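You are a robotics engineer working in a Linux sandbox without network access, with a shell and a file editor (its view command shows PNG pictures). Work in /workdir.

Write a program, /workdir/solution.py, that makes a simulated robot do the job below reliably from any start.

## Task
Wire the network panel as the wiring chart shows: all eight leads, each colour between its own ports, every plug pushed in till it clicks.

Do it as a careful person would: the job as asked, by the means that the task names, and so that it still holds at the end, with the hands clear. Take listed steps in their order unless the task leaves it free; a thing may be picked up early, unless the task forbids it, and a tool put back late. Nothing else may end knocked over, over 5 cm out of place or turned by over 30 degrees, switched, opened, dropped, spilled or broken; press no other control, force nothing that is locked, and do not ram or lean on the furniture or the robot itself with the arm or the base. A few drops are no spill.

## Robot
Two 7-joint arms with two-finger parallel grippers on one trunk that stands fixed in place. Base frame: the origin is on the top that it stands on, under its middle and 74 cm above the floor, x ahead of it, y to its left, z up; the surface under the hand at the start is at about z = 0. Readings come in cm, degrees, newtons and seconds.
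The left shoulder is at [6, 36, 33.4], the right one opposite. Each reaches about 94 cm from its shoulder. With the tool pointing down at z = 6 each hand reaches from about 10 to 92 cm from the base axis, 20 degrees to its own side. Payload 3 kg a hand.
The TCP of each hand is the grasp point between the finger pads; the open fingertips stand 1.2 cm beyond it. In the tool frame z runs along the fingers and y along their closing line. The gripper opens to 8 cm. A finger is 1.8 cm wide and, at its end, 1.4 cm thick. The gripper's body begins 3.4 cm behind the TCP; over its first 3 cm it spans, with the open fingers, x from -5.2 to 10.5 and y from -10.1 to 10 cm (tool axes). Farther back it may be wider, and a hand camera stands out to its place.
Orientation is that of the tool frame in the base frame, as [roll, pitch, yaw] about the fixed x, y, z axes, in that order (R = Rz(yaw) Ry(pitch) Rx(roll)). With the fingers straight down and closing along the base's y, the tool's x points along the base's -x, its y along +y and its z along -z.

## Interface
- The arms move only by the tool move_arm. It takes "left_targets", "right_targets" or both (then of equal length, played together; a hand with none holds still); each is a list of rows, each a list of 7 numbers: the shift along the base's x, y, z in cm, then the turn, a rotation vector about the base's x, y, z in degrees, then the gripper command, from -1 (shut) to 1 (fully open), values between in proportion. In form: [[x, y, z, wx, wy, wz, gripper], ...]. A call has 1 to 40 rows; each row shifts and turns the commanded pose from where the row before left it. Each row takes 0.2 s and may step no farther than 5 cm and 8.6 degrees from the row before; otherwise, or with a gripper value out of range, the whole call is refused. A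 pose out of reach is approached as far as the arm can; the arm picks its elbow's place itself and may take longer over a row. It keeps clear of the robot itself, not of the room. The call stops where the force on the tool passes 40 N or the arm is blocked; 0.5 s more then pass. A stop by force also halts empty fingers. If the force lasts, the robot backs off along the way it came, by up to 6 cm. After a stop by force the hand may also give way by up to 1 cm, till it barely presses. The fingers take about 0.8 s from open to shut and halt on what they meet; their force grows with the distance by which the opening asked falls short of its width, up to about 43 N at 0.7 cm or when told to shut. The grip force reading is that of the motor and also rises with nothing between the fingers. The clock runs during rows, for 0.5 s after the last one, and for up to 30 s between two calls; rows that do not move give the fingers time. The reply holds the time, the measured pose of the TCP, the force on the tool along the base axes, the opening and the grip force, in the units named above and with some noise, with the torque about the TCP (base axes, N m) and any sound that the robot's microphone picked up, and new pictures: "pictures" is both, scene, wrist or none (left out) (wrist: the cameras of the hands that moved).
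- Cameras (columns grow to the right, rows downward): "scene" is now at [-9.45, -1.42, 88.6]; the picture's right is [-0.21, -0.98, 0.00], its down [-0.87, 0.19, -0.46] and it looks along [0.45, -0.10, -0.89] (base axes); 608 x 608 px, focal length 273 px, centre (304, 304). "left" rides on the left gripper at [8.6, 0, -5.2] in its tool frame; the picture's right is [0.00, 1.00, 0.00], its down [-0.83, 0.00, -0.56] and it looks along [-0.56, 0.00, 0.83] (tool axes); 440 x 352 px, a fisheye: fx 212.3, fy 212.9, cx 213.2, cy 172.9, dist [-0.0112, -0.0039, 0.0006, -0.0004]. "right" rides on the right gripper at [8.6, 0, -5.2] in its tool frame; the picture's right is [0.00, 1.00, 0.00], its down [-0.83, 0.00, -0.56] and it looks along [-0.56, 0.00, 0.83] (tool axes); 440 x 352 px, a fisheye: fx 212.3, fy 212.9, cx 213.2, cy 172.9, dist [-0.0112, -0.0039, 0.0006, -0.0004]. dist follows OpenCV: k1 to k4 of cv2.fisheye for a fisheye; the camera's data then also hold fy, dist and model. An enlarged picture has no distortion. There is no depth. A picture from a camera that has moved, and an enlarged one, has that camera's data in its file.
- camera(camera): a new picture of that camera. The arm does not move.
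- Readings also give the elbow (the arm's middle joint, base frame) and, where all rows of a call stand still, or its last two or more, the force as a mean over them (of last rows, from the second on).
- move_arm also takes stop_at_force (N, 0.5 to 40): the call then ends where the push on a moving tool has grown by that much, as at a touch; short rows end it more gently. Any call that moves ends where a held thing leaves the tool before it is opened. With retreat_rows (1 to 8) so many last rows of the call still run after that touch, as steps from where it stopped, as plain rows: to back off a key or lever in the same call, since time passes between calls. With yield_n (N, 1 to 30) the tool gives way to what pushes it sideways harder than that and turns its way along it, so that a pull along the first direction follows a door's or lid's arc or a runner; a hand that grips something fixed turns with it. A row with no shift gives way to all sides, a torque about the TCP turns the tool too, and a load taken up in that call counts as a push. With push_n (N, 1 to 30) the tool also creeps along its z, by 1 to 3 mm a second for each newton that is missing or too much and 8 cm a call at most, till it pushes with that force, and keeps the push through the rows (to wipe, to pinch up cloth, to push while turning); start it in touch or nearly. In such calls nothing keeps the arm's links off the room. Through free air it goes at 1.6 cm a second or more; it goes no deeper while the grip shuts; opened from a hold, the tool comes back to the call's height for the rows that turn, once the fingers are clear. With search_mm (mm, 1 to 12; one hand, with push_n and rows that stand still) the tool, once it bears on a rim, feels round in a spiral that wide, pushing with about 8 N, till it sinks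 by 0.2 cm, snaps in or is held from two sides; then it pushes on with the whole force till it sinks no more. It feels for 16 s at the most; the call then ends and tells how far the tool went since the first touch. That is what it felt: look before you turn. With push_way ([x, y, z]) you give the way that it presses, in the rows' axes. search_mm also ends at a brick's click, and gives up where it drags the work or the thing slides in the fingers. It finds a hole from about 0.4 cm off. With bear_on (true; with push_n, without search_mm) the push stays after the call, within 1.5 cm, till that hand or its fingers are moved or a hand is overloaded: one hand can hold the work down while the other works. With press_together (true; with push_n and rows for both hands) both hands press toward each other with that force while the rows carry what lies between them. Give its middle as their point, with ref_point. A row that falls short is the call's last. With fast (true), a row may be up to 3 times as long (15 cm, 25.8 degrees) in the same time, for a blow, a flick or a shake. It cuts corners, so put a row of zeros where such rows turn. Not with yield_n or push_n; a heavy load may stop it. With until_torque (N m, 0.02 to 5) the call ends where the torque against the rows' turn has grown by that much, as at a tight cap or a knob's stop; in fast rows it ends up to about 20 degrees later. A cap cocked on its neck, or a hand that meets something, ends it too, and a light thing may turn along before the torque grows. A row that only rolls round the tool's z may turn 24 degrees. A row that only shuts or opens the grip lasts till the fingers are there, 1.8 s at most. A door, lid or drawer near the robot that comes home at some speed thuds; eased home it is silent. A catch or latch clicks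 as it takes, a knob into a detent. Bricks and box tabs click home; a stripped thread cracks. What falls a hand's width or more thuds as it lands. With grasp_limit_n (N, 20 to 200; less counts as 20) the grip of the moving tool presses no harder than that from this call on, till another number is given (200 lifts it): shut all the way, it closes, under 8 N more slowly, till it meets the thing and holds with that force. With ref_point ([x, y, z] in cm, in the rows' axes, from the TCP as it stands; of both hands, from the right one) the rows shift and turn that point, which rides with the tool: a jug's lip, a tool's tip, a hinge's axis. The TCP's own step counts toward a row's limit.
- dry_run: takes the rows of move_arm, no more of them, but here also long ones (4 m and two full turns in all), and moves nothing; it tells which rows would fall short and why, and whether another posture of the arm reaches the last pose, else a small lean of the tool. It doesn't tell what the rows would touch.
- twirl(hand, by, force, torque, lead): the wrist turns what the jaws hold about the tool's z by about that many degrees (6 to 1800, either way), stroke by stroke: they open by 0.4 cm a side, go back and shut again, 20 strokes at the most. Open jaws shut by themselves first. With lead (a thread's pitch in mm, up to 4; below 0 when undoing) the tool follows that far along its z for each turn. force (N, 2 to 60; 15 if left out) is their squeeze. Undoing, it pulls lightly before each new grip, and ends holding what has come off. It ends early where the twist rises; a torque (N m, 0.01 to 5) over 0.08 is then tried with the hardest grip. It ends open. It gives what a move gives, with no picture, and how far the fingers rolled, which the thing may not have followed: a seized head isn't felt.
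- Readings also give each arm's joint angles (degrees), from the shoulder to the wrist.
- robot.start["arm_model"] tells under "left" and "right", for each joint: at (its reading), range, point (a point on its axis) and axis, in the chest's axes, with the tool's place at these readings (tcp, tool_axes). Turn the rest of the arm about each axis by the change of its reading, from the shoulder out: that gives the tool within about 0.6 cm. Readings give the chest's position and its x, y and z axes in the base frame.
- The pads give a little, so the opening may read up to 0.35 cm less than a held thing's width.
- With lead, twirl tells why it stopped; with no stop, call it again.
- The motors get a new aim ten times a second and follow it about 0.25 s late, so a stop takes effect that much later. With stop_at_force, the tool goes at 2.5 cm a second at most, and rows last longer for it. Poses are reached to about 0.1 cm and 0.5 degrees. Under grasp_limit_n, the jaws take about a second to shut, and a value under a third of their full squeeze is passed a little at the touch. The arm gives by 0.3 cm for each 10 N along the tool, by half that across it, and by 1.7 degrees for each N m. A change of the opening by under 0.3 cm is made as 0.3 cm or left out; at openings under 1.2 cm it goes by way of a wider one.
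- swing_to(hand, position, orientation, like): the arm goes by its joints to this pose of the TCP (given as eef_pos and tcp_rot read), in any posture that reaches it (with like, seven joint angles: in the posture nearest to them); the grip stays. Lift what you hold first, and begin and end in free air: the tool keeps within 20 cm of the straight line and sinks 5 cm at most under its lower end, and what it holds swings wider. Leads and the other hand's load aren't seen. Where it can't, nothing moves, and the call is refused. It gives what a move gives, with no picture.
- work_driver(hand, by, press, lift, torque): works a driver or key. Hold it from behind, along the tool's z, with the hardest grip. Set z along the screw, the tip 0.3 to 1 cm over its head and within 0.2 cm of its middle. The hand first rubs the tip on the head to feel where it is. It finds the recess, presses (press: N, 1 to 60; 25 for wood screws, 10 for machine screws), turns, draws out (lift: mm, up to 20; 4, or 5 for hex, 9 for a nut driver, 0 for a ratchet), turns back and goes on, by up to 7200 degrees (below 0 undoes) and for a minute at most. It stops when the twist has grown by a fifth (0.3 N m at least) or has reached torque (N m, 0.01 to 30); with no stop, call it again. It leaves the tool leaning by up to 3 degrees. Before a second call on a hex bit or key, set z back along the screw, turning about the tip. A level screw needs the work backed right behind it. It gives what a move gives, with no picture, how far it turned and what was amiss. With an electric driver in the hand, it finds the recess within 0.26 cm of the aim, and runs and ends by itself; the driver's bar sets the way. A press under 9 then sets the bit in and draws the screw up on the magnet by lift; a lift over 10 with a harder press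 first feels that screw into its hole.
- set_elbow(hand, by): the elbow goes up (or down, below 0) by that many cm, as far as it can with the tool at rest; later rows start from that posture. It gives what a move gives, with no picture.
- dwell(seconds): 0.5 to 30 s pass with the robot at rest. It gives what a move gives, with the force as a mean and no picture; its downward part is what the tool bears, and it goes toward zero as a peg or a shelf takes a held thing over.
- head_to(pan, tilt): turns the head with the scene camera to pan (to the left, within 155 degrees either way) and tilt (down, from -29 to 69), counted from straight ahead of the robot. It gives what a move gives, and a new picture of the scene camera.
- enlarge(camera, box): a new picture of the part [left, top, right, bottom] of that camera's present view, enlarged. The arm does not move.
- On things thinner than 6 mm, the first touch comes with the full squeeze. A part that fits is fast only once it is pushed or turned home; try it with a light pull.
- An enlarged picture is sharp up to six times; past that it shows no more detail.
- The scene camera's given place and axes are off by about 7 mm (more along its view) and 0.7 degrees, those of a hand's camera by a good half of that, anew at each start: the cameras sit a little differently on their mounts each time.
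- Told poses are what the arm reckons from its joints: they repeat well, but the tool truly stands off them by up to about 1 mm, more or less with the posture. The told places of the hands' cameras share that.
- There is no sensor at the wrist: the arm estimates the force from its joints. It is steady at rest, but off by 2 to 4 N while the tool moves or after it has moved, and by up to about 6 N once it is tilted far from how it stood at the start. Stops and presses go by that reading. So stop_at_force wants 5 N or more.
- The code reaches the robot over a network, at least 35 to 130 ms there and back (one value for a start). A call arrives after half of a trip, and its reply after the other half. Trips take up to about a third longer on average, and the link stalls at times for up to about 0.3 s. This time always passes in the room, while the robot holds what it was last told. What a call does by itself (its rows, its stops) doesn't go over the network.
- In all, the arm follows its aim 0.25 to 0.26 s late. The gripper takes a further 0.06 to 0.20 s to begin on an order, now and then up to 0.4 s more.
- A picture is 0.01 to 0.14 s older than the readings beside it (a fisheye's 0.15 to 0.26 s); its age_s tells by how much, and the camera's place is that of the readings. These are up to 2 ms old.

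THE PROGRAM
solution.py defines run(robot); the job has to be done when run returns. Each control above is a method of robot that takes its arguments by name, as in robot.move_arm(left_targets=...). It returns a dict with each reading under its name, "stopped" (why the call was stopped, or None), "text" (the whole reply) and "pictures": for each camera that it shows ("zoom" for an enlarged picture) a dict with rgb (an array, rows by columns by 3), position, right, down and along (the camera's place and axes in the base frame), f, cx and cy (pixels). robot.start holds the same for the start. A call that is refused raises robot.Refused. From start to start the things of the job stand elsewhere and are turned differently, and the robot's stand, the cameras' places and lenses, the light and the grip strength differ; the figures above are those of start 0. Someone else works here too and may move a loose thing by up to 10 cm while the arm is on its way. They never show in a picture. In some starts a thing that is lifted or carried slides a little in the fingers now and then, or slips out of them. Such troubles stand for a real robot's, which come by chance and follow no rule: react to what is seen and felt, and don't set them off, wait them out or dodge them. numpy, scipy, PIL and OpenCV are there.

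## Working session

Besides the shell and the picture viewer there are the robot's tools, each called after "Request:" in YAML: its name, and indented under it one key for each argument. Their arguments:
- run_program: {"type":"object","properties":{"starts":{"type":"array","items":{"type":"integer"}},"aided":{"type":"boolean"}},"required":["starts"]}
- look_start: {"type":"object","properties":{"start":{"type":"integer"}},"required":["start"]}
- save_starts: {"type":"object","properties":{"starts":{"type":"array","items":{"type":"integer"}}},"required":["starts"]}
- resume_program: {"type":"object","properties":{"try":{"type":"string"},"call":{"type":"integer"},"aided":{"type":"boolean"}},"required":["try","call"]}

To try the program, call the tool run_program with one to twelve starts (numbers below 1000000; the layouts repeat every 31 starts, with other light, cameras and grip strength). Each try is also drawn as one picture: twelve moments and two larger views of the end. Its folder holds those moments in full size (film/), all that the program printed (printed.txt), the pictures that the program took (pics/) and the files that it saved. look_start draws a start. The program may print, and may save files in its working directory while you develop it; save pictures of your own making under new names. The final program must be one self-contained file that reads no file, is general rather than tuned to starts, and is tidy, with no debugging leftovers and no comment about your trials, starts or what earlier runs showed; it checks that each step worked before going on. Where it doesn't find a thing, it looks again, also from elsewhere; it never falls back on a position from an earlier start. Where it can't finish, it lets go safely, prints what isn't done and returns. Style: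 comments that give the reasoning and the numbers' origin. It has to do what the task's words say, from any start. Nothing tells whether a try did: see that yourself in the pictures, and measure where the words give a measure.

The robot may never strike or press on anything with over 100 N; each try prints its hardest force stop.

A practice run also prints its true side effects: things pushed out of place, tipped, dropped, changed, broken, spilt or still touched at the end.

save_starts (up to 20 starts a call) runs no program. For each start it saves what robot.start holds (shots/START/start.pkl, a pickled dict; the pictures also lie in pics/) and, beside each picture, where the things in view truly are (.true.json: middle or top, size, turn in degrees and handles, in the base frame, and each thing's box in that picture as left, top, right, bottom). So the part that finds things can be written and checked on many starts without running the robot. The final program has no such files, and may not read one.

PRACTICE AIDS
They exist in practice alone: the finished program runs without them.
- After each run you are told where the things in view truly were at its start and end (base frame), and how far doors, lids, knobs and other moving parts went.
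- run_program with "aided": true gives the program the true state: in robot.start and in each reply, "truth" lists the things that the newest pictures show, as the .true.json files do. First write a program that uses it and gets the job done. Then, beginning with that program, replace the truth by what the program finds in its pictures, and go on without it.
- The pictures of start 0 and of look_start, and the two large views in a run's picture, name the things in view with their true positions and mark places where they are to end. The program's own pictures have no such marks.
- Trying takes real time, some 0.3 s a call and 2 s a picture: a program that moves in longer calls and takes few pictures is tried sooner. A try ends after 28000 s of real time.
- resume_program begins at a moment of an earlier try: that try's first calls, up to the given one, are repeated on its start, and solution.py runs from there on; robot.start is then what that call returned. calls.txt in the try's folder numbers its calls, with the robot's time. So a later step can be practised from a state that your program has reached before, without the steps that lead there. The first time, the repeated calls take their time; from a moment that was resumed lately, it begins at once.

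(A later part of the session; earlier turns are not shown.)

```bash
cd /workdir && cat src/a_base.py src/b_panel.py
```

```text
"""Wire the network panel."""
import cv2
import numpy as np
from scipy.optimize import least_squares
from scipy.spatial.transform import Rotation

HANDS = ("left", "right")
SIDE = {"left": 1, "right": -1}
OTHER = {"left": "right", "right": "left"}
UP = np.array([0.0, 0.0, 1.0])

# The panel, in its own frame: origin at the router's POWER port, u toward the
# rear, v to the left. All lengths in this file are in cm.
TOP = 3.4  # height of the devices' tops, which the ports are flush with
PORTS = {
    "MODEM LAN": (11.2, 16.5, "lan"), "MODEM POWER": (11.2, 12.7, "power"),
    "SUPPLY A": (11.2, 5.4, "power"), "SUPPLY B": (11.2, 1.8, "power"),
    "SUPPLY C": (11.2, -1.8, "power"), "SUPPLY D": (11.2, -5.4, "power"),
    "DOORBELL POWER": (11.2, -12.7, "power"), "DOORBELL LAN": (11.2, -16.5, "lan"),
    "THERMOSTAT USB": (0, 14.8, "usb"), "ROUTER USB": (0, 6.8, "usb"),
    "ROUTER WAN": (0, 3.4, "lan"), "ROUTER POWER": (0, 0, "power"),
    "ROUTER LAN 1": (0, -3.4, "lan"), "ROUTER LAN 2": (0, -6.8, "lan"),
    "LOCK HUB POWER": (0, -12.9, "power"), "LOCK HUB LAN": (0, -16.7, "lan"),
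}
# The devices' tops: u from, u to, v from, v to, brightness (1 is white).
DEVICES = [(6.0, 14.1, 10.3, 18.9, 0.15), (6.0, 14.1, -7.9, 7.9, 0.5), (6.0, 14.1, -18.9, -10.3, 1.0),
           (-5.0, 3.0, 10.7, 18.9, 1.0), (-5.0, 3.0, -8.9, 8.9, 0.15), (-5.0, 3.0, -18.9, -10.7, 0.25)]


# ---------------------------------------------------------------- geometry

def turn(vector):
    """The rotation matrix of a rotation vector in degrees."""
    return cv2.Rodrigues(np.radians(np.asarray(vector, float)))[0]


def turn_between(a, b):
    """The rotation vector in degrees, about the base's axes, that takes frame a to frame b."""
    return np.degrees(Rotation.from_matrix(b @ a.T).as_rotvec())


def about_z(degrees):
    return turn([0, 0, degrees])


def unit(v):
    return v / np.linalg.norm(v)


def wrap(degrees, period=360):
    return (degrees + period / 2) % period - period / 2


def heading_of(v):
    return np.degrees(np.arctan2(v[1], v[0]))


def tool_frame(heading, lean=0.0):
    """Fingers down, the camera on the side of `heading`, the wrist leaning that way by `lean`."""
    return about_z(heading) @ turn([0, lean, 0]) @ np.diag([1.0, -1.0, -1.0])


class Pose:
    """A rigid frame: origin p, axes in the columns of R."""

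    def __init__(self, p, R):
        self.p, self.R = np.array(p, float), np.array(R, float)

    def __matmul__(self, other):
        return Pose(self.p + self.R @ other.p, self.R @ other.R)

    def inverse(self):
        return Pose(-self.R.T @ self.p, self.R.T)

    def outward(self, points):
        return np.asarray(points, float) @ self.R.T + self.p

    def inward(self, points):
        return (np.asarray(points, float) - self.p) @ self.R

    def shifted(self, by):
        return Pose(self.p + by, self.R)

    def nudged(self, x):
        """Shifted by x[:3] and turned by x[3:] (degrees), both in its own axes."""
        return self @ Pose(x[:3], turn(x[3:6]))


class View:
    """An undistorted picture and the camera that took it."""

    def __init__(self, picture, gains=1.0):
        self.rgb = np.uint8(np.minimum(picture["rgb"] * gains + 0.5, 255))
        self.f, self.centre = picture["f"], np.array([picture["cx"], picture["cy"]], float)
        self.camera = self.told = camera_of(picture)

    def project(self, points):
        q = self.camera.inward(points)
        return self.centre + self.f * q[..., :2] / np.maximum(q[..., 2:], 1e-3)

    def ray(self, pixel):
        return unit(self.camera.R @ np.append((pixel - self.centre) / self.f, 1.0))

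    def holds(self, pixels, margin=0):
        return ((pixels >= margin) & (pixels <= np.array(self.rgb.shape[1::-1]) - 1 - margin)).all(-1)

    def sample(self, image, points):
        uv = self.project(points).astype(np.float32)
        return cv2.remap(image, uv[..., 0], uv[..., 1], cv2.INTER_LINEAR, borderMode=cv2.BORDER_CONSTANT)


def camera_of(picture):
    axes = np.column_stack([picture["right"], picture["down"], picture["along"]])
    return Pose(picture["position"], Rotation.from_matrix(axes).as_matrix())


def level_grid(frame, u_range, v_range, per_cm):
    """Points on a frame's u-v plane, laid out as the pixels of a picture (rows: u, columns: v)."""
    u, v = (np.arange(round(a * per_cm), round(b * per_cm) + 1) / per_cm for a, b in (u_range, v_range))
    u, v = np.meshgrid(u, v, indexing="ij")
    return frame.outward(np.dstack([u, v, 0 * u]))


# ---------------------------------------------------------------- the robot

class Rig:
    """The robot, with absolute poses and calibrated hand cameras."""

    def __init__(self, robot):
        self.robot, self.reply = robot, robot.start
        pictures = robot.start["pictures"]
        self.lens = {name: pictures[name] for name in HANDS + ("scene",)}
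        self.mount = {h: self.pose(h).inverse() @ camera_of(pictures[h]) for h in HANDS}
        self.camera_error = {name: np.zeros(6) for name in self.lens}
        self.gains = {name: np.ones(3) for name in self.lens}  # of red, green and blue, to undo the colour cast
        self.opening = {h: self.width(h) for h in HANDS}  # as last commanded
        self.aim = {h: self.pose(h) for h in HANDS}  # likewise: rows count from there, not from the reading
        self.posture, self.sounds = {}, []

    def pose(self, hand):
        angles = self.reply[hand + "_tcp_rot"]
        return Pose(self.reply[hand + "_eef_pos"], Rotation.from_euler("xyz", angles, degrees=True).as_matrix())

    def width(self, hand):
        return self.reply[hand + "_opening"]

    def call(self, control, **arguments):
        reply = getattr(self.robot, control)(**arguments)
        self.reply = {**self.reply, **reply}
        self.sounds += [line for line in reply["text"].splitlines() if line.startswith("heard")]
        return reply

    def rows(self, paths, step=4.5, turn_step=8.0):
        """Rows of move_arm that lead the hands through their lists of poses, in step with each other."""
        rows = {h: [] for h in paths}
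        at = dict(self.aim)
        for goals in zip(*paths.values()):
            legs = {h: np.append(g.p - at[h].p, turn_between(at[h].R, g.R)) for h, g in zip(paths, goals)}
            count = 1 + int(max(max(np.linalg.norm(d[:3]) / step, np.linalg.norm(d[3:]) / turn_step)
                                for d in legs.values()))
            for h, goal in zip(paths, goals):
                rows[h] += [[*map(float, legs[h] / count), self.opening[h] / 4 - 1]] * count
                at[h] = goal
        return rows

    def still(self, hand, count):
        return [[0.0] * 6 + [self.opening[hand] / 4 - 1]] * count

    def move(self, paths, step=4.5, **options):
        """Plays the paths; tells whether the hands arrived (an arm out of reach falls short silently)."""
        rows = {h: r + self.still(h, 1) for h, r in self.rows(paths, step).items()}
        for first in range(0, len(next(iter(rows.values()))), 40):
            if self.call("move_arm", **{h + "_targets": r[first:first + 40] for h, r in rows.items()},
                         **options)["stopped"]:
                self.aim.update({h: self.pose(h) for h in paths})
                return False
        arrived = {h: self.is_at(h, path[-1]) for h, path in paths.items()}
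        self.aim.update({h: path[-1] if arrived[h] else self.pose(h) for h, path in paths.items()})
        return all(arrived.values())

    def is_at(self, hand, goal, cm=0.5, degrees=2.5):
        now = self.pose(hand)
        return np.linalg.norm(now.p - goal.p) < cm and np.linalg.norm(turn_between(now.R, goal.R)) < degrees

    def reaches(self, paths):
        rows = self.rows(paths, step=400, turn_step=179)
        return "short" not in self.robot.dry_run(**{h + "_targets": r for h, r in rows.items()})["text"]

    def restore_posture(self, hand, pose):
        """Brings the arm to this pose with its joints as they first stood there; the elbows drift with use."""
        joints = np.array(self.reply[hand + "_joint angles"])
        if self.is_at(hand, pose) and abs(joints - self.posture.setdefault(hand, joints)).max() < 20:
            return
        like = {"like": [float(a) for a in self.posture[hand]]} if hand in self.posture else {}
        angles = Rotation.from_matrix(pose.R).as_euler("xyz", degrees=True)
        try:
            self.call("swing_to", hand=hand, position=pose.p.tolist(), orientation=angles.tolist(), **like)
        except self.robot.Refused:
            return
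        self.aim[hand] = pose if self.is_at(hand, pose) else self.pose(hand)

    def grip(self, hand, opening):
        self.opening[hand] = opening
        self.call("move_arm", **{hand + "_targets": self.still(hand, 3)})
        return self.width(hand)

    def press(self, hand, way, force, rows, **options):
        self.call("move_arm", **{hand + "_targets": self.still(hand, rows)},
                  push_n=force, push_way=[float(c) for c in way], **options)
        self.aim[hand] = self.pose(hand)

    def look(self, name, point, radius):
        """An enlarged picture of the ball of that radius around a point."""
        lens = self.lens[name]
        camera = camera_of(lens) if name == "scene" else self.pose(name) @ self.mount[name]
        q = camera.nudged(self.camera_error[name]).inward(point)
        if name == "scene":
            offset, half = q[:2] / q[2], radius / q[2]
        else:  # a fisheye's picture is proportional to the angle off its axis
            off_axis = max(np.hypot(q[0], q[1]), 1e-6)
            offset = q[:2] / off_axis * np.arctan2(off_axis, q[2])
            half = np.arctan(radius / np.linalg.norm(q))
        size = np.array(lens["rgb"].shape[1::-1])
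        half = min(half * lens["f"], size.min() / 2)
        middle = np.clip([lens["cx"], lens["cy"]] + offset * lens["f"], half, size - half)
        box = [int(round(c)) for c in (*(middle - half), *(middle + half))]
        view = View(self.call("enlarge", camera=name, box=box)["pictures"]["zoom"], self.gains[name])
        view.camera = view.told.nudged(self.camera_error[name])
        return view

    def heard(self, sound):
        return any(sound in line for line in self.sounds)

    def aimed_at(self, hand, point, distance, R):
        """The hand's pose, turned as R, that has the point on its camera's axis."""
        return Pose(point - R @ self.mount[hand].outward([0, 0, distance]), R)


# ---------------------------------------------------------------- finding the panel

PORT_PX = 25  # pixels to the cm at which ports are matched


def find_panel(view):
    """The panel's frame, good to about a centimetre, by the pattern of its light and dark devices."""
    per_cm, middle = 3, np.array([4.5, 0, 0])
    grid = level_grid(Pose([0, 0, TOP], np.eye(3)), (0, 75), (-60, 60), per_cm)
    rgb = view.sample(view.rgb, grid).astype(np.float32)
    # Two channels: log brightness, and redness, which sets the wooden table apart.
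    seen = np.dstack([np.log(rgb.mean(2) + 20), 5 * (rgb[..., 0] - rgb[..., 2]) / (rgb.sum(2) + 30)])
    best_score, best = 0.5, None
    for yaw in range(-30, 31):
        u, v, _ = level_grid(Pose(middle, about_z(-yaw)), (-16, 16), (-24, 24), per_cm).transpose(2, 0, 1)
        pattern = np.full(u.shape + (2,), (np.log(112), 1.0), np.float32)
        for u0, u1, v0, v1, brightness in [(-6.5, 14.3, -19.4, 19.4, 0.65)] + DEVICES:
            pattern[(u > u0) & (u < u1) & (v > v0) & (v < v1)] = (np.log(230 * brightness + 20), 0)
        _, score, _, (column, row) = cv2.minMaxLoc(cv2.matchTemplate(seen, pattern, cv2.TM_CCOEFF_NORMED))
        if score > best_score:
            centre = grid[row + 16 * per_cm, column + 24 * per_cm]
            best_score, best = score, Pose(centre - about_z(yaw) @ middle, about_z(yaw))
    return best


def colour_gains(views, panel):
    """Gains for red, green and blue that make the supply's top, which is grey, look grey."""
    grid = level_grid(panel, (7, 13), (-7, 7), 3)
    pixels = np.vstack([view.sample(view.rgb, grid)[view.holds(view.project(grid), 2)] for view in views])
    if len(pixels) == 0:
        return np.ones(3)
    shares = np.median((pixels + 1.0) / (pixels + 1.0).mean(1, keepdims=True), axis=0)
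    return 1 / shares


def port_frame(panel, name):
    return panel @ Pose([*PORTS[name][:2], 0], np.eye(3))


def port_pattern(kind):
    """A port's two bright outlines, and a mask of the dark frame that they bound."""
    u, v, _ = level_grid(Pose(np.zeros(3), np.eye(3)), (-1.2, 1.2), (-1.2, 1.2), PORT_PX).transpose(2, 0, 1)

    def box(along_u, along_v):
        return np.maximum(abs(u) - along_u / 2, abs(v) - along_v / 2)
    outer = box(1.8, 2.1)
    inner = {"lan": box(1.05, 1.4), "usb": box(0.68, 1.45), "power": np.hypot(u, v) - 0.38}[kind]
    lines = np.exp(-(outer / 0.07) ** 2) + np.exp(-(inner / 0.07) ** 2)
    return lines.astype(np.float32), ((outer < 0.06) & (inner > -0.06)).astype(np.float32)


def port_scores(view, panel, name, reach):
    """How well a port's pattern fits at each shift within `reach` of where the panel's frame puts it."""
    frame, span = port_frame(panel, name), (-1.2 - reach, 1.2 + reach)
    if not view.holds(view.project(level_grid(frame, (-1, 1), (-1, 1), 1))).all():
        return None
    patch = view.sample(cv2.cvtColor(view.rgb, cv2.COLOR_RGB2GRAY), level_grid(frame, span, span, PORT_PX))
    lines, mask = port_pattern(PORTS[name][2])
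    scores = cv2.matchTemplate(patch.astype(np.float32), lines, cv2.TM_CCOEFF_NORMED, mask=mask)
    return np.where(abs(scores) <= 1, scores, 0)


def find_port(view, panel, name, reach):
    """The pixel of a port's middle, or None."""
    scores = port_scores(view, panel, name, reach)
    if scores is None:
        return None
    _, best, _, (j, i) = cv2.minMaxLoc(scores)
    if best < 0.55 or not (0 < i < len(scores) - 1 and 0 < j < len(scores) - 1):
        return None

    def summit(a, b, c):
        return 0.5 * (a - c) / (a - 2 * b + c - 1e-9)
    peak = np.array([i + summit(*scores[i - 1:i + 2, j]), j + summit(*scores[i, j - 1:j + 2])])
    return view.project(port_frame(panel, name).outward([*(peak - (len(scores) - 1) / 2) / PORT_PX, 0]))


def recentre(views, panel):
    """Shifts the panel's frame to where all its ports fit at once; the scene camera is off by up to 3 cm."""
    maps = [port_scores(view, panel, name, 4.4) for view in views for name in PORTS]
    slack = np.ones((PORT_PX, PORT_PX))  # the hand camera is not yet calibrated either
    votes = [cv2.dilate(np.maximum(m - 0.4, 0), slack) for m in maps if m is not None]
    if not votes:
        return panel
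    total = cv2.GaussianBlur(sum(votes), (0, 0), PORT_PX / 4)
    j, i = cv2.minMaxLoc(total)[3]
    return panel @ Pose([*(np.array([i, j]) - (len(total) - 1) / 2) / PORT_PX, 0], np.eye(3))


def adjust(views, panel):
    """The camera's error on its mount and the panel's frame that explain the ports in all views.

    Returns them with the number of ports that agree to 0.1 cm. The priors are the
    stated errors of the mount (0.4 cm, 0.4 degrees) against 0.03 cm for a sighting."""
    x, panel = np.zeros(10), recentre(views, panel)

    def apply(x):
        for view in views:
            view.camera = view.told.nudged(x[:6])
        return panel.nudged([*x[6:9], 0, 0, x[9]])

    def misses(x):
        frame = apply(x)
        out = []
        for view, name, pixel in sightings:
            point = port_frame(frame, name).p
            out += list((view.project(point) - pixel) / view.f * np.linalg.norm(point - view.camera.p))
        return np.concatenate([out, x[:6] * 0.03 / 0.4, [x[8] * 0.3], x[[6, 7, 9]] * 0.003])

    for reach in (1.6, 0.8, 0.4):
        frame = apply(x)
        sightings = [(view, name, find_port(view, frame, name, reach)) for view in views for name in PORTS]
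        sightings = [s for s in sightings if s[2] is not None]
        x = least_squares(misses, x, loss="cauchy", f_scale=reach / 4).x
    agreeing = int((np.hypot(*misses(x)[:2 * len(sightings)].reshape(-1, 2).T) < 0.1).sum())
    return x[:6], apply(x), agreeing
```

```bash
cd /workdir && cat src/c_plug.py src/d_table.py
```

```text
# ---------------------------------------------------------------- seeing plugs

# A plug's frame: origin in the middle of the body's front face, z toward the tip,
# y between the faces that are gripped. Sizes: the body's (x, y), then the metal tip's (x, y, length).
BODY_LENGTH, BOOT_LENGTH = 2.6, 0.9
PLUGS = {"lan": ((1.3, 1.5), (0.8, 1.17, 1.3)),
         "lan across": ((1.5, 1.3), (1.17, 0.8, 1.3)),  # the same plug, held by its broad faces
         "usb": ((1.0, 1.6), (0.45, 1.2, 0.9)),
         "power": ((1.2, 1.2), (0.55, 0.55, 0.95))}
KIND = {"white": "usb", "yellow": "lan", "green": "lan", "blue": "lan", "black": "power"}


def plug_parts(kind):
    """The corners of three convex solids: body, boot and tip."""
    def ring(x, y, z, radius):  # a rectangle with rounded corners; a circle where they meet
        a = np.radians(np.arange(7.5, 360, 15))
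        c, s = np.cos(a), np.sin(a)
        return np.column_stack([np.sign(c) * (x / 2 - radius) + radius * c,
                                np.sign(s) * (y / 2 - radius) + radius * s, 0 * a + z])

    def section(x, y, z, inset, radius):
        x, y = x - 2 * inset, y - 2 * inset
        return ring(x, y, z, x / 2 if kind == "power" else max(radius - inset, 0.005))
    (x, y), (tip_x, tip_y, tip_z) = PLUGS[kind]
    fillet = [(0, 0.1), (0.03, 0.03), (0.1, 0)]
    body = [section(x, y, z, inset, 0.1) for d, inset in fillet for z in (-d, d - BODY_LENGTH)]
    boot = [ring(0.75, 0.75, -BODY_LENGTH, 0.375), ring(0.5, 0.5, -BODY_LENGTH - BOOT_LENGTH, 0.25)]
    tip = [section(tip_x, tip_y, z, inset, 0) for z, inset in ((0, 0), (tip_z - 0.2, 0), (tip_z, 0.08))]
    return [np.vstack(part) for part in (body, boot, tip)]


PARTS = {kind: plug_parts(kind) for kind in PLUGS}


def likeness(rgb, colour):
    """From 0 to 1, how much each pixel looks like a lead of that colour rather than the wooden table."""
    r, g, b = cv2.GaussianBlur(rgb.astype(np.float32), (0, 0), 0.8).transpose(2, 0, 1)
    total = r + g + b + 25
    level = total / np.percentile(total, 65)  # the cameras set their exposure anew for each picture

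    def ramp(value, low, high):
        return np.clip((value - low) / (high - low), 0, 1)
    if colour == "yellow":
        return ramp((np.minimum(r, g) - b) / total, 0.16, 0.26)
    if colour == "green":
        return ramp((g - np.maximum(r, b)) / total, 0.03, 0.18)
    if colour == "blue":
        return ramp((b - np.maximum(r, g)) / total, 0.05, 0.22)
    if colour == "white":
        return ramp((np.maximum(r, g) - b) / total, 0.17, 0.08) * ramp((b - r) / total, 0.2, 0.1) * ramp(level, 0.6, 0.9)
    return ramp(level, 0.7, 0.4) * ramp((np.maximum(g, b) - r) / total, 0.2, 0.1)


def hull_of(view, points):
    """The points' outline in a view: their indices in order, and their pixels."""
    pixels = view.project(points).astype(np.float32)
    order = cv2.convexHull(pixels, returnPoints=False).ravel()
    return order, pixels[order]


def is_inside(polygon, pixels, margin):
    """Which pixels lie in a convex outline (as from hull_of), or within `margin` of it."""
    along = np.roll(polygon, -1, 0) - polygon
    outward = np.column_stack([along[:, 1], -along[:, 0]]) / (np.linalg.norm(along, axis=1)[:, None] + 1e-9)
    return (((pixels[:, None] - polygon) * outward).sum(2) < margin).all(1)


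def outline(view, kind, plug):
    """Points on a plug's silhouette (in its frame), their outward normals in the view, and which are the tip's."""
    hulls = [hull_of(view, plug.outward(part)) for part in PARTS[kind]]
    per_cm = view.f / np.linalg.norm(plug.p - view.camera.p)
    points, normals, on_tip = [], [], []
    for index, (part, (order, polygon)) in enumerate(zip(PARTS[kind], hulls)):
        along = np.roll(polygon, -1, 0) - polygon
        lengths = np.linalg.norm(along, axis=1) + 1e-9
        ends = np.cumsum(lengths)
        at = np.arange(0, ends[-1], 0.1 * per_cm)
        edge = np.searchsorted(ends, at)
        share = (1 - (ends[edge] - at) / lengths[edge])[:, None]
        corners = part[order]
        p = corners[edge] * (1 - share) + np.roll(corners, -1, 0)[edge] * share
        # Body and boot have one colour, and the body hides the tip's root.
        keep = ~is_inside(hulls[1 if index == 0 else 0][1], view.project(plug.outward(p)), 0.08 * per_cm)
        if index == 1:
            keep &= p[:, 2] > 0.05 - BODY_LENGTH - BOOT_LENGTH  # the cord goes on from there
        points.append(p[keep])
        normals.append((np.column_stack([along[:, 1], -along[:, 0]]) / lengths[:, None])[edge][keep])
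        on_tip.append(np.full(keep.sum(), index == 2))
    return np.vstack(points), np.vstack(normals), np.concatenate(on_tip)


class Sight:
    """A view, prepared for fitting a plug of one colour."""

    def __init__(self, view, colour, kind):
        self.view, self.kind = view, kind
        self.like = likeness(view.rgb, colour)
        # The square root evens out the contrast between dark and bright parts.
        self.tone = np.sqrt(cv2.GaussianBlur(view.rgb.astype(np.float32), (0, 0), 0.8) / 255)

    def edges(self, plug, reach):
        """Seeks the plug's edge across its predicted outline, up to `reach` either way.

        Returns the outline's points, normals, the pixels found, their weights and the pixels per cm."""
        points, normals, on_tip = outline(self.view, self.kind, plug)
        pixels = self.view.project(plug.outward(points))
        per_cm = self.view.f / np.linalg.norm(plug.p - self.view.camera.p)
        stride = max(reach * per_cm / 10, 0.35)
        steps = np.arange(-16, 17) * stride
        uv = (pixels[:, None] + normals[:, None] * steps[:, None]).astype(np.float32)
        like, tone = (cv2.remap(image, uv[..., 0], uv[..., 1], cv2.INTER_LINEAR, borderMode=cv2.BORDER_REPLICATE)
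                      for image in (self.like, self.tone))

        def drop(profile, width):  # the mean of `width` samples inside less that of as many outside
            return sum(profile[:, 5 - k:28 - k] - profile[:, 5 + k:28 + k] for k in range(1, width + 1)) / width
        contrast = np.linalg.norm(drop(tone, 2), axis=2)
        # An edge counts in full where the plug's colour ends at it. The metal tip mirrors
        # its surroundings, so its edges are taken by contrast alone, and only from close by.
        leaving = np.clip(drop(like, 5), 0, 1)
        trust = np.where(on_tip[:, None], 0.3 * (reach < 0.1), leaving + 0.15 * (reach < 0.1))
        strength = contrast * trust * np.exp(-0.5 * (np.arange(-11, 12) / 10) ** 2)
        best, row = strength[:, 1:-1].argmax(1) + 1, np.arange(len(points))
        a, b, c = (contrast[row, best + k] for k in (-1, 0, 1))
        shift = (best - 11 + np.clip(0.5 * (a - c) / np.minimum(a - 2 * b + c, -1e-6), -1, 1)) * stride
        weights = np.minimum(strength[row, best] / 0.06, 1) * self.view.holds(pixels, 3)
        return points, normals, pixels + normals * shift[:, None], weights, per_cm, on_tip


def fit_plug(sights, guess, spread, reaches=(0.4, 0.25, 0.15, 0.08, 0.05)):
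    """Moves a plug's frame till its outline lies on the edges in all views.

    `spread` tells how far the guess may be off: three shifts and three turns in its own axes.
    Returns the frame, and the share of the outline of body and boot that lies on an edge."""
    x = np.zeros(6)
    for reach in reaches:
        found = [(s.view, *s.edges(guess.nudged(x), reach)) for s in sights]

        def misses(x):
            plug = guess.nudged(x)
            return np.concatenate([((view.project(plug.outward(points)) - pixels) * normals).sum(1) / per_cm
                                   for view, points, normals, pixels, _, per_cm, _ in found])
        weights = np.concatenate([f[4] for f in found])
        scale = reach / 3
        for _ in range(3):  # Gauss-Newton steps that give less weight to stray edges
            miss = misses(x)
            slopes = np.column_stack([(misses(x + d) - miss) / 0.01 for d in 0.01 * np.eye(6)])
            w = weights / (1 + (miss / scale) ** 2) / (3 * scale) ** 2
            prior = 1 / np.square(spread)
            x = x - np.linalg.solve(slopes.T * w @ slopes + np.diag(prior), slopes.T @ (w * miss) + prior * x)
    coloured = ~np.concatenate([f[6] for f in found])
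    return guess.nudged(x), float((weights * np.exp(-(misses(x) / 0.035) ** 2))[coloured].mean())


def locate_plug(sights, guess, half_sizes, pitch=0.2):
    """The shift of a plug's frame, within a box along the base's axes, that suits all views best."""
    axes = [np.arange(-h, h + 1e-6, pitch) for h in half_sizes]
    shifts = np.stack(np.meshgrid(*axes, indexing="ij"), -1).reshape(len(axes[0]), -1, 3)
    total = 0
    for sight in sights:
        view = sight.view
        per_cm = view.f / np.linalg.norm(guess.p - view.camera.p)
        half = int(4.3 * per_cm)
        origin = view.project(guess.p) - half
        body, boot = (cv2.fillConvexPoly(np.zeros((2 * half + 1,) * 2, np.float32),
                                         np.int32(hull_of(view, guess.outward(part))[1] - origin + 0.5), 1)
                      for part in PARTS[sight.kind][:2])
        inside = np.maximum(body, boot)
        around = cv2.dilate(body, np.ones((int(0.4 * per_cm) * 2 + 1,) * 2)) * (1 - inside)
        scores = cv2.filter2D(sight.like, -1, inside / inside.sum() - around / around.sum(),
                              borderType=cv2.BORDER_CONSTANT)
        total = total + view.sample(scores, guess.p + shifts)
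    best = np.unravel_index(total.argmax(), total.shape)
    return guess.shifted(shifts[best]), float(total[best]) / len(sights)


# ---------------------------------------------------------------- seeing what lies on the table

CORD = 0.45  # a cord's thickness


def find_chart(view, panel):
    """The frame of the chart's foot and half its width: the large pale sheet behind the panel."""
    per_cm = 3
    grid = level_grid(Pose(panel.p * [1, 1, 0], panel.R), (17, 50), (-45, 45), per_cm)
    blue = cv2.blur(view.sample(view.rgb, grid)[..., 2], (3, 3))
    pale = np.uint8(blue > 1.7 * np.percentile(blue, 25))  # paper has over twice the blue of the wood
    # Opening removes white leads (under 2 cm wide) once closing has filled in the print.
    pale = cv2.morphologyEx(pale, cv2.MORPH_CLOSE, np.ones((4, 4)))
    pale = cv2.morphologyEx(pale, cv2.MORPH_OPEN, np.ones((3, 4 * per_cm)))
    count, labels, stats, _ = cv2.connectedComponentsWithStats(pale)
    if count < 2:
        return None
    sheet = labels == 1 + stats[1:, cv2.CC_STAT_AREA].argmax()
    columns = np.flatnonzero(sheet.any(0))
    edge = grid[sheet.argmax(0)[columns], columns]
    left, right = (np.median(part, axis=0) for part in np.array_split(edge, 4)[2:0:-1])
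    frame = Pose(left, about_z(heading_of(left - right) - 90))
    behind, across, _ = frame.inward(edge).T
    ends = across[abs(behind) < 2]
    # A wooden lip hides the sheet's foot, which lies 1 cm before the edge that shows.
    return frame.nudged([-1.0, (ends.max() + ends.min()) / 2, 0, 0, 0, 0]), np.ptp(ends) / 2


def stencil(kind, heading, per_cm):
    """Weights that give about 1 on a plug lying with its tip toward `heading`; with no kind, on a stretch of cord."""
    along, across, _ = level_grid(Pose(np.zeros(3), about_z(-heading)), (-4, 4), (-4, 4), per_cm).transpose(2, 0, 1)

    def patch(rear, front, inner, outer):
        mask = (along >= rear) & (along <= front) & (abs(across) >= inner) & (abs(across) <= outer)
        return (mask / mask.sum()).astype(np.float32)
    if kind is None:  # the fingers need the room on both sides
        return patch(-1.2, 1.2, 0, CORD / 2) - 2 * patch(-1.2, 1.2, 0.5, 2.2)
    half, front = PLUGS[kind][0][1] / 2, BODY_LENGTH / 2
    # A cord fills the middle of a body's place but not its sides; boot and cord tell the rear from the tip.
    body = patch(-front, front, half / 3, half) - 1.6 * patch(-front - 1.2, front, half + 0.2, half + 0.7)
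    return 0.8 * body + 0.2 * (patch(-3.2, -front, 0, CORD / 2) - patch(front + 0.8, 3.6, 0, 0.4))


def lying_spots(view, colour, kind, grid, allowed):
    """Where on a level grid a plug (or, with no kind, a cord) of that colour lies, best first.

    Each spot is (score, pose), with the pose's x along the plug toward its tip."""
    per_cm = round(1 / np.linalg.norm(grid[1, 0] - grid[0, 0]))
    like = view.sample(likeness(view.rgb, colour), grid)
    headings = np.arange(-180, 180, 6) if kind else np.arange(-90, 90, 6)
    scores = np.array([cv2.filter2D(like, -1, stencil(kind, h, per_cm), borderType=cv2.BORDER_REPLICATE)
                       for h in headings])
    best, spots = scores.max(0) * allowed, []
    while len(spots) < 24 and best.max() > 0.3:
        i, j = np.unravel_index(best.argmax(), best.shape)
        spots.append((float(best[i, j]), Pose(grid[i, j], about_z(headings[scores[:, i, j].argmax()]))))
        best[np.linalg.norm(grid - grid[i, j], axis=2) < 2.4] = 0
    return spots
```

```bash
cd /workdir && head -c 29000 src/e_job.py
```

```text
# ---------------------------------------------------------------- the hand's shape, and how it holds a plug

# The chart, in the order of work. At a front port the hand's camera comes down on
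# the rear port behind it, so each front port is filled before the one behind.
CHART = [("white", "THERMOSTAT USB", "ROUTER USB"), ("green", "ROUTER LAN 2", "LOCK HUB LAN"),
         ("yellow", "MODEM LAN", "ROUTER WAN"), ("blue", "ROUTER LAN 1", "DOORBELL LAN"),
         ("black", "SUPPLY B", "ROUTER POWER"), ("black", "SUPPLY C", "LOCK HUB POWER"),
         ("black", "SUPPLY A", "MODEM POWER"), ("black", "SUPPLY D", "DOORBELL POWER")]

# Points on the hand behind its fingers, in the tool frame: the body's edges, the camera, the block opposite.
HAND_POINTS = np.array(
    [(sign * x, y, z) for x, z in ((1.3, -3.4), (2, -4.5), (2.9, -10.5)) for sign in (1, -1) for y in range(-10, 11)]
    + [(x, y, z) for x, z in ((9.15, -4.85), (7.3, -6.1), (10.8, -6.8), (-5.2, -4.4)) for y in (-1.2, 0, 1.2)])

# A plug's frame in the tool frame. At 33 degrees to the fingers the cord misses the palm and the
# camera stays 1 cm above the panel; 2.05 cm behind the front face the fingertips stay 0.5 cm above it.
GRIP = Pose(np.zeros(3), turn([0, 33, 0])) @ Pose([-0.25, 0, 2.05], np.eye(3))
PARK = {h: Pose([42, 52 * SIDE[h], 32], tool_frame(90 * SIDE[h])) for h in HANDS}  # out of the scene camera's way
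TRAVEL = 30  # above this height the fingers clear the chart, whose top is at 26.5


def backed(pose, distance):
    return pose.shifted(-distance * pose.R[:, 2])


def raised(pose, height):
    return pose.shifted(max(height - pose.p[2], 0) * UP)


def halfway(hand, a, b):
    """A pose between two others that leads the wrist round the way its last joint allows."""
    s = SIDE[hand]
    headings = [s * (wrap(s * heading_of(np.cross(UP, pose.R[:, 1])) - 45) + 45) for pose in (a, b)]
    return Pose((a.p + b.p) / 2, tool_frame(np.mean(headings)))


def gripped_width(kind):
    return PLUGS[kind][0][1] - 0.08  # the pads give a little


class Trouble(Exception):
    """A step did not work; what to do next follows from what the hands still hold."""


class Hold:
    """A plug in a hand: its kind, its frame in the tool frame (None as picked off the table), the fingers' opening."""

    def __init__(self, kind, grip, width):
        self.kind, self.grip, self.width = kind, grip, width
        self.fit_to_plug = grip is not None


# ---------------------------------------------------------------- the job

class Wiring:
    """Wires one lead after the other.

    A plug lying on the table can only be gripped from above, which is of no use for plugging
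    it in. So one hand lifts the lead, the other takes the plug that then hangs down, and the
    first lets go and takes its own plug as that hangs in turn. Each then plugs in its end."""

    def __init__(self, robot):
        self.rig = Rig(robot)
        self.panel = {}  # the panel's frame as each hand measures it
        self.holds, self.seated = {}, set()

    def go(self, paths, step=4.5):
        if not self.rig.move(paths, step):
            raise Trouble(self.rig.reply["stopped"] or "a hand fell short of its aim")

    def park(self, hands):
        """Backs empty hands off whatever they were at and takes them out of the way."""
        rig, paths = self.rig, {}
        for hand in hands:
            if not rig.is_at(hand, PARK[hand]):
                clear = backed(rig.pose(hand), 9 if rig.pose(hand).p[2] < TRAVEL else 0)
                above = raised(clear, TRAVEL)
                paths[hand] = [clear, above, halfway(hand, above, PARK[hand]), PARK[hand]]
        if paths:
            rig.move(paths)
        for hand in hands:
            rig.restore_posture(hand, PARK[hand])

    # ------------------------------------------------------------ getting to know the place

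    def survey(self):
        """Finds panel and chart, and calibrates the three cameras on the panel's ports."""
        rig = self.rig
        self.park(HANDS)
        for _ in range(3):
            scene = rig.look("scene", [35, 0, 0], 55)
            rough = find_panel(scene)
            if rough is not None and all(self.calibrate(hand, rough) for hand in HANDS):
                break
        else:
            raise Trouble("the panel was not found")
        panel = self.panel["left"]
        rig.gains["scene"] = rig.gains["scene"] * colour_gains([scene], rough)
        scene.camera = panel @ rough.inverse() @ scene.camera
        error = scene.told.inverse() @ scene.camera
        rig.camera_error["scene"] = np.append(error.p, turn_between(np.eye(3), error.R))
        self.table = panel.p[2] - TOP
        found = find_chart(scene, panel)
        if found is None:
            raise Trouble("the chart was not found")
        self.chart, self.chart_half_width = found
        # Leads change hands left of the panel, where one that falls lands on the table. The
        # right arm reaches up to y = 29 there, and the hands' bodies stand out 10 cm toward the chart.
        y = min(panel.p[1] + 30, 29)
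        self.stage = np.array([min(44, self.chart.outward([-3, self.chart_half_width, 0])[0]), y, 0])

    def calibrate(self, hand, rough):
        rig, s, views = self.rig, SIDE[hand], []
        # Headings and leans far apart tell the camera's error from the panel's place.
        for heading, lean, u, v, distance in [(150, -15, 8, 0, 25), (90, -5, 6, 8, 22), (0, 15, 6, 9, 21),
                                              (0, -22, 6, 0, 26), (0, 15, 6, -9, 21)]:
            point = rough.outward([u, s * v, 0])
            rig.move({hand: [rig.aimed_at(hand, point, distance, rough.R @ tool_frame(s * heading, lean))]})
            views.append(rig.look(hand, point, 13))
        self.park([hand])
        error, panel, agreeing = adjust(views, rough)
        if agreeing < 25:  # the five views show about 55
            return False
        rig.camera_error[hand], self.panel[hand] = error, panel
        rig.gains[hand] = rig.gains[hand] * colour_gains(views, panel)
        return True

    def ground(self, points, margin):
        """The height of the table, panel, plugged-in plugs or chart under these points, or within `margin` of them."""
        u, v, _ = np.moveaxis(self.panel["left"].inward(points), -1, 0)
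        height = np.where((abs(u - 4.5) < 10 + margin) & (abs(v) < 19 + margin), TOP, 0)
        for name in self.seated:
            near = np.hypot(u - PORTS[name][0], v - PORTS[name][1]) < 0.75 + margin
            height = np.where(near, TOP + BODY_LENGTH + BOOT_LENGTH, height)
        behind, across, _ = np.moveaxis(self.chart.inward(points), -1, 0)
        slope = np.tan(np.radians(60))  # the chart's
        return np.maximum(height, np.where(abs(across) < self.chart_half_width + margin, (behind + margin) * slope, 0))

    def is_clear(self, tool, margin):
        points = tool.outward(HAND_POINTS)
        return (points[:, 2] > self.ground(points, margin) + 0.3).all()

    # ------------------------------------------------------------ picking a lead off the table

    def spots(self, view, kind, middle, half, per_cm):
        """Plugs of the lead's colour (with no kind: stretches of its cord) on the free table around a point."""
        frame = Pose([*middle[:2], self.table + (0.6 if kind else 0.25)], np.eye(3))
        grid = level_grid(frame, (-half, half), (-half, half), per_cm)
        # A place counts where neither it nor the line of sight to it meets the panel or the chart.
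        toward = (view.camera.p - grid) / (view.camera.p[2] - grid[..., 2:])
        free = np.all([self.ground(grid + height * toward, 0.5) <= height for height in (0, 2.5, 6, 12, 24)], axis=0)
        return lying_spots(view, self.colour, kind, grid, free & view.holds(view.project(grid), 8))

    def way_to(self, spot, kind):
        """A hand that can grip from above at this spot, and its pose there; or None."""
        # On a plug the fingertips stay 0.45 cm over the table, above any cord that lies beside it.
        tool = Pose([*spot.p[:2], self.table + (1.65 if kind else 1.25)], tool_frame(heading_of(spot.R[:, 0])))
        if any(np.linalg.norm(spot.p - place) < 1.5 for place in self.failed) or not self.is_clear(tool, 1.0):
            return None
        for hand in sorted(HANDS, key=lambda h: -SIDE[h] * (spot.p[1] - self.panel[h].p[1])):
            above = raised(tool, TRAVEL)
            if self.rig.reaches({hand: [halfway(hand, self.rig.aim[hand], above), above, tool]}):
                return hand, tool
        return None

    def grip_lying(self, hand, tool, kind):
        """Looks again from close by, where a lead that was moved meanwhile is missed, and grips."""
        rig = self.rig
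        self.failed.append(tool.p * [1, 1, 0.3])  # until it has worked
        rig.opening[hand] = 2.7 if kind else 1.8
        above = raised(tool, TRAVEL)
        self.go({hand: [halfway(hand, rig.aim[hand], above), above, raised(tool, 10)]})
        view = rig.look(hand, tool.p - UP, 6)
        found = [(score - 0.03 * np.linalg.norm(spot.p - tool.p), spot)
                 for score, spot in self.spots(view, kind, tool.p, 5, 10) if score > 0.5]
        if not found:
            raise Trouble("it does not lie where it seemed to")
        spot = max(found, key=lambda f: f[0])[1]
        was = heading_of(np.cross(UP, tool.R[:, 1]))
        heading = was + wrap(heading_of(spot.R[:, 0]) - was, 360 if kind else 180)
        closer = Pose([*spot.p[:2], tool.p[2]], tool_frame(heading))
        if abs(heading - was) > 60 or not self.is_clear(closer, 0.5):
            raise Trouble("there is no room to grip it")
        self.go({hand: [raised(closer, 9), raised(closer, 4.2)]})
        rig.move({hand: [closer]}, step=1.5, stop_at_force=10)
        if rig.pose(hand).p[2] > closer.p[2] + 0.45:
            raise Trouble("the fingers came down on something")
        return rig.grip(hand, 0)

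    def pick(self):
        """Grips a plug of the lead. Where none can be gripped, lays the lead out anew by its cord."""
        rig, kind = self.rig, KIND[self.colour]
        self.park(HANDS)
        middles = [self.panel["left"].outward([0, 31 * side, -TOP]) * [0, 1, 1] + [42, 0, 0] for side in (1, -1)]
        views = [(rig.look("scene", middle, 34), middle) for middle in middles]
        plugs = [found for view, middle in views for found in self.spots(view, kind, middle, 32, 6)]
        least = max([0.5] + [0.8 * score for score, _ in plugs])
        plugs = sorted((spot for score, spot in plugs if score >= least), key=lambda spot: -spot.p[0])
        for spot in plugs:
            way = self.way_to(spot, kind)
            if way:
                width = self.grip_lying(*way, kind)
                held = min((k for k in PLUGS if k.startswith(kind)), key=lambda k: abs(gripped_width(k) - width))
                if abs(gripped_width(held) - width) > 0.2:
                    raise Trouble(f"the fingers closed to {width} cm")
                self.holds[way[0]] = Hold(held, None, width)
                self.failed.clear()
                return

        def merit(found):  # a clear stretch close to a plug is surest to belong to the loose lead
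            return found[0] - 0.03 * min([15] + [abs(np.linalg.norm(found[1].p - plug.p) - 7) for plug in plugs])
        cords = [found for view, middle in views for found in self.spots(view, None, middle, 32, 6)]
        for _, spot in sorted(cords, key=merit, reverse=True)[:12]:
            for either_way in (spot, spot.nudged([0, 0, 0, 0, 0, 180])):
                way = self.way_to(either_way, None)
                if way:
                    width = self.grip_lying(*way, None)
                    if not 0.15 < width < 0.65:
                        raise Trouble(f"the fingers closed to {width} cm")
                    return self.lay_out(way[0])
        self.failed.clear()
        raise Trouble("no part of the lead lies where it can be gripped")

    def lay_out(self, hand):
        """Lays the held lead down beside the panel, drawing it toward the robot so that its plugs point away."""
        rig = self.rig
        self.layings += 1
        y = self.panel[hand].p[1] + SIDE[hand] * (35 + 5 * (self.layings % 3))
        start, end = (Pose([x, y, z], tool_frame(0)) for x, z in ((60, TRAVEL), (38, self.table + 3)))
        lifted = raised(rig.pose(hand), TRAVEL + 6)
        self.go({hand: [lifted, halfway(hand, lifted, start), start]})
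        self.go({hand: [end]}, step=2.5)
        self.holds.pop(hand, None)
        rig.grip(hand, 3)
        self.failed.clear()

    # ------------------------------------------------------------ changing hands

    def staged(self, hand, outward, height, lean, turned=0):
        """A pose at the stage, that far out on the hand's own side, with its camera facing outward."""
        heading = 90 * SIDE[hand] + turned
        return Pose(self.stage + about_z(heading) @ [outward, 0, height], tool_frame(heading, lean))

    def dangling(self, hand, turned):
        """The pose from which the lead's free plug hangs over the stage, its front face 13 cm up."""
        if self.holds[hand].grip is None:
            return self.staged(hand, 6.5, 37, 15, turned)
        return self.staged(hand, 5.5, 34, -15, turned)

    def see_hanging(self, hand, kind):
        """The hanging plug's frame from two views, and the side (along its y) to which the cord first bends."""
        rig, s, sights = self.rig, SIDE[hand], []
        expected = Pose(self.stage + 13 * UP, tool_frame(90 * s))
        for swing, lean, distance, radius in ((18, 5, 27, 8), (-18, 15, 24, 7)):  # any closer, the hand meets the cord
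            self.go({hand: [rig.aimed_at(hand, expected.p + 2 * UP, distance, tool_frame(90 * s + swing, lean))]})
            sights.append(Sight(rig.look(hand, expected.p + 2 * UP, radius), self.colour, kind))
        located, score = locate_plug(sights, expected, (5, 5, 4))
        fits = [fit_plug(sights, located.nudged([0, 0, 0, 0, 0, twist]), [1, 1, 1, 15, 15, 30])
                for twist in ((0,) if kind == "power" else (0, -35, 35, -70, 70))]
        plug, quality = max(fits, key=lambda fit: fit[1])
        if score < 0.4 or quality < 0.3:
            raise Trouble("no plug was seen hanging")
        z = plug.R[:, 2]
        y = unit(np.cross(z, expected.R[:, 0]))
        if kind != "power":  # a round plug has no twist; a flat one is the same after half a turn
            y = plug.R[:, 1] * np.sign(plug.R[:, 1] @ y)
        plug = Pose(plug.p, np.column_stack([np.cross(y, z), y, z]))

        def on_cord(side, x):  # the cords keep their waves: about 1.1 cm to one side, 3 cm above the boot
            above = np.arange(4.6, 6.3, 0.2)
            points = plug.outward(np.column_stack([x + 0 * above, side * 1.15 * np.sin((above - 3.6) * 0.58), -above]))
            return np.min([sight.view.sample(sight.like, points[None]) for sight in sights], axis=0).mean()
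        return plug, max((1, -1), key=lambda side: max(on_cord(side, x) for x in (-0.6, -0.3, 0, 0.3)))

    def take_hanging(self, hand):
        """Lets the other hand dangle the lead over the stage, and grips the plug that hangs down."""
        rig, holder, kind = self.rig, OTHER[hand], self.seats[hand][0]
        # The hanging plug faces the same way as the held one; for its other faces the holder makes a quarter turn.
        turned = 0 if self.holds[holder].kind == kind else -90 * SIDE[holder]
        rig.opening[hand] = 8
        now, goal = rig.pose(holder), self.dangling(holder, turned)
        if np.linalg.norm(now.p - goal.p) > 12:
            # Drawn back as it rises, the lead peels off the table instead of dragging across the others.
            lifted = raised(now, 42).shifted(-8 * np.cross(UP, now.R[:, 1]) * (self.holds[holder].grip is None))
            self.go({holder: [raised(now, 8), lifted]})
            ready = self.staged(hand, 17, 32, 0)
            self.go({holder: [halfway(holder, lifted, raised(goal, 42)), goal],
                     hand: [halfway(hand, rig.aim[hand], ready), ready]})
        for _ in range(3):
            if not rig.is_at(holder, goal):
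                self.go({holder: [goal], hand: [self.staged(hand, 15, 28, 5)]})
            plug, side = self.see_hanging(hand, kind)
            twist = wrap(heading_of(plug.R[:, 0]) - 90 * SIDE[hand], 180)
            if abs(twist) < 30:
                break
            turned = wrap(turned - twist + 30 * SIDE[holder], 180) - 30 * SIDE[holder]
            goal = self.dangling(holder, turned)
        # The block behind the fingers would push the cord, and with it the plug, ahead of it. Rolled by
        # 16 degrees and coming in 2.2 cm to one side, it passes beside the cord; the pads then right the plug.
        pivot = Pose([0, 0, -1.75], np.eye(3))
        tool = plug @ pivot.nudged([0, 0, 0, -16 * side, 0, 0]) @ pivot.inverse() @ GRIP.inverse()
        aside = tool.shifted(-2.2 * side * plug.R[:, 1])
        self.go({hand: [aside.shifted(5 * plug.R[:, 0])]})
        self.go({hand: [aside, tool, tool]}, step=1.7)
        width = self.shut_on_plug(hand)
        if abs(width - gripped_width(kind)) > 0.12:
            rig.grip(hand, 8)
            self.go({hand: [aside, aside.shifted(6 * plug.R[:, 0]), self.staged(hand, 15, 28, 5)]}, step=3)
            raise Trouble(f"the fingers closed to {width} cm")
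        self.holds[hand] = Hold(kind, GRIP, width)
        self.go({hand: [self.staged(hand, 4.5, 21, 25), self.staged(hand, 7, 26, 20)],
                 holder: [self.staged(holder, 8, 30, 10, turned / 2), self.staged(holder, 7, 26, 20)]})

    def shut_on_plug(self, hand):
        return self.rig.grip(hand, 0)

    def hand_over(self, hand):
        """Leaves the lead to the other hand, letting go where the plug has hardly any way to fall."""
        holder = OTHER[hand]
        self.go({hand: [raised(self.rig.pose(hand), 24), self.staged(hand, 7, 26, 20), self.staged(hand, 5, 18, 15)],
                 holder: [raised(self.rig.pose(holder), 24), self.staged(holder, 7, 26, 20),
                          self.staged(holder, 5.5, 34, -15)]})
        del self.holds[hand]
        self.rig.grip(hand, 8)
        self.go({hand: [self.staged(hand, 13, 22, 15)]})

    # ------------------------------------------------------------ plugging in

    def choose_seat(self, hand, port):
        """How the hand is to hold its plug, and the plug's frame when home. Close to the chart the hand turns outward."""
        kind, s = PORTS[port][2], SIDE[hand]
        ways = {"usb": [(kind, 0)], "lan": [(kind, 0), ("lan across", 90 * s)], "power": [(kind, 0), (kind, 55 * s)]}
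        seats = [(k, port_frame(self.panel[hand], port) @ Pose(np.zeros(3), tool_frame(heading)))
                 for k, heading in ways[kind][:2 if PORTS[port][0] else 1]]
        return next((seat for seat in seats if self.is_clear(seat[1] @ GRIP.inverse(), 1.0)), seats[-1])

    def over_port(self, hand, height, tilt=0):
        """The hand's pose that has its plug's tip that high over the port, tilted about the tip."""
        kind, seat = self.seats[hand]
        tip = Pose([0, 0, PLUGS[kind][1][2]], np.eye(3))
        return seat.nudged([0, 0, -height, 0, tilt, 0]) @ tip.inverse() @ self.holds[hand].grip.inverse()

    def depth(self, hand):
        return self.over_port(hand, 0).p[2] - self.rig.pose(hand).p[2]

    def carry_to_port(self, hand):
        """Takes the hand over its port. The other, with the lead's other end, waits 15 cm off on its own side."""
        rig, other, panel = self.rig, OTHER[hand], self.panel[hand]
        hover = self.over_port(hand, 4)
        for u, v, heading in ((0, 15, 90), (6, 14.5, 90), (0, 16, 45), (6, 15, 45)):
            wait = Pose(hover.p + panel.R @ [u, v * SIDE[other], 3], panel.R @ tool_frame(heading * SIDE[other], 20))
            high = Pose(hover.p + 13 * UP, tool_frame(90 * SIDE[hand], 20))
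            paths = {hand: [high, hover.shifted(7 * UP), hover], other: [wait.shifted(10 * UP), wait.shifted(5 * UP), wait]}
            if rig.reaches(paths):
                break
        self.go(paths)

    def check_grip(self, hand):
        """Measures how the plug sits in the fingers, where it may have slid."""
        hold, tool = self.holds[hand], self.rig.pose(hand)
        plug = tool @ hold.grip
        sight = Sight(self.rig.look(hand, plug.outward([0, 0, -1.1]), 3.2), self.colour, hold.kind)
        # The pads leave it free to slide and turn in their own plane only.
        fits = [fit_plug([sight], plug.nudged([0, 0, slid, 0, 0, 0]), [0.15, 0.04, 0.5, 0.3, 1.0, 0.3])
                for slid in (0, -0.6, 0.6)]
        plug, quality = max(fits, key=lambda fit: fit[1])
        if quality > 0.25:
            seen = tool.inverse() @ plug
            hold.grip = Pose(seen.p * [1, 0, 1], turn([0, turn_between(np.eye(3), seen.R)[1], 0]))
        # The fingertips and the camera have to stay above the panel till the plug is home.
        lowest = hold.grip.inward([(-0.9, 0, 1.2), (0.9, 0, 1.2), (9.15, 0, -4.85)])[:, 2].max()
        if lowest > -0.1:
            hold.fit_to_plug = False
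            raise Trouble("the plug sits too deep in the fingers")

    def plug_in(self, hand):
        rig = self.rig
        self.check_grip(hand)
        length = PLUGS[self.holds[hand].kind][1][2]
        # A plug jams when it leans by over 2 degrees, and its lean in the fingers is what the camera sees least well.
        for tilt in (0, 3, -3, 6, -6):
            self.go({hand: [self.over_port(hand, 1.2, tilt), self.over_port(hand, 0.25, tilt)]}, step=1.5)
            rig.sounds.clear()
            rig.press(hand, -UP, 20, 8, yield_n=3)  # yielding, the tip follows the port's chamfer
            if not rig.heard("snap") and self.depth(hand) < 0.4:
                rig.press(hand, -UP, 20, 4, search_mm=4)
            if not rig.heard("snap") and self.depth(hand) > 0.2:
                rig.press(hand, -UP, 28, 8, yield_n=3)
            if rig.heard("snap") and self.depth(hand) > length - 0.4:
                self.seated.add(self.ports[hand])
                return self.let_go(hand)
            self.go({hand: [rig.pose(hand).shifted((max(self.depth(hand), 0) + 1.2) * UP)]}, step=1)
        self.holds[hand].fit_to_plug = False
        raise Trouble(f"the plug did not click into {self.ports[hand]}")

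    def let_go(self, hand):
        self.rig.grip(hand, self.holds.pop(hand).width + 0.7)  # the next plug may stand 3.4 cm away
        self.park([hand])

    def unplug(self, hand):
        """Takes the plugged-in end out again, so that the lead can hang and its other end be gripped anew."""
        rig, (kind, seat) = self.rig, self.seats[hand]
        tool = seat @ GRIP.inverse()
        self.park(HANDS)
        rig.opening[hand] = gripped_width(kind) + 0.9
        above = raised(backed(tool, 9), TRAVEL)
        self.go({hand: [halfway(hand, PARK[hand], above), above, backed(tool, 9), backed(tool, 3)]})
        self.go({hand: [tool]}, step=1)
        width = rig.grip(hand, 0)
        self.seated.discard(self.ports[hand])
        if abs(width - gripped_width(kind)) > 0.2:
            raise Trouble(f"there is no plug in {self.ports[hand]}")
        self.holds[hand] = Hold(kind, GRIP, width)
        self.go({hand: [tool.shifted(3 * UP)]}, step=0.7)

    # ------------------------------------------------------------ one lead, and all

    def next_step(self):
        to_plug = [hand for hand in HANDS if self.ports[hand] not in self.seated]
        unfit = [hand for hand, hold in self.holds.items() if not hold.fit_to_plug]
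        if len(to_plug) == 1:
            hand = to_plug[0]
            if hand in unfit:
                self.let_go(hand)
            elif hand in self.holds:
                self.go({hand: [self.over_port(hand, 4)]}, step=3)
                self.plug_in(hand)
            else:
                self.unplug(OTHER[hand])
        elif len(self.holds) == 2 and unfit:
            self.hand_over(unfit[0])
        elif len(self.holds) == 2:
            # Front ports come first, and of two in a row the outer: there the arm has least room to wait.
            hand = min(HANDS, key=lambda h: (PORTS[self.ports[h]][0], -abs(PORTS[self.ports[h]][1])))
            self.carry_to_port(hand)
            self.plug_in(hand)
        elif self.holds:
            self.take_hanging(OTHER[next(iter(self.holds))])
        else:
            self.pick()

    def recover(self):
        """After trouble: forgets plugs that have slipped out, and clears away the hands that hold none."""
        rig = self.rig
        self.holds = {h: hold for h, hold in self.holds.items() if abs(rig.width(h) - hold.width) < 0.3}
        empty = [hand for hand in HANDS if hand not in self.holds]
        for hand in empty:
            if rig.opening[hand] == 0:
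                rig.grip(hand, rig.width(hand) + 1.3)
        self.park(empty)

    def wire(self, colour, *ports):
        self.colour, self.failed, self.layings = colour, [], 0
        self.ports = dict(zip(HANDS, sorted(ports, key=lambda name: -PORTS[name][1])))
        self.seats = {hand: self.choose_seat(hand, self.ports[hand]) for hand in HANDS}
        for _ in range(24):
            if self.seated.issuperset(ports):
                return
            try:
                self.next_step()
            except Trouble as trouble:
                print(f"{colour} lead: {trouble}")
                self.recover()
        raise Trouble(f"the {colour} lead could not be plugged in")


def run(robot):
    job = Wiring(robot)
    try:
        job.survey()
        for lead in CHART:
            job.wire(*lead)
    except Trouble as trouble:
        print(trouble)
    missing = [name for name in PORTS if name not in job.seated]
    print("not plugged in: " + ", ".join(missing) if missing else "all eight leads are plugged in")
```

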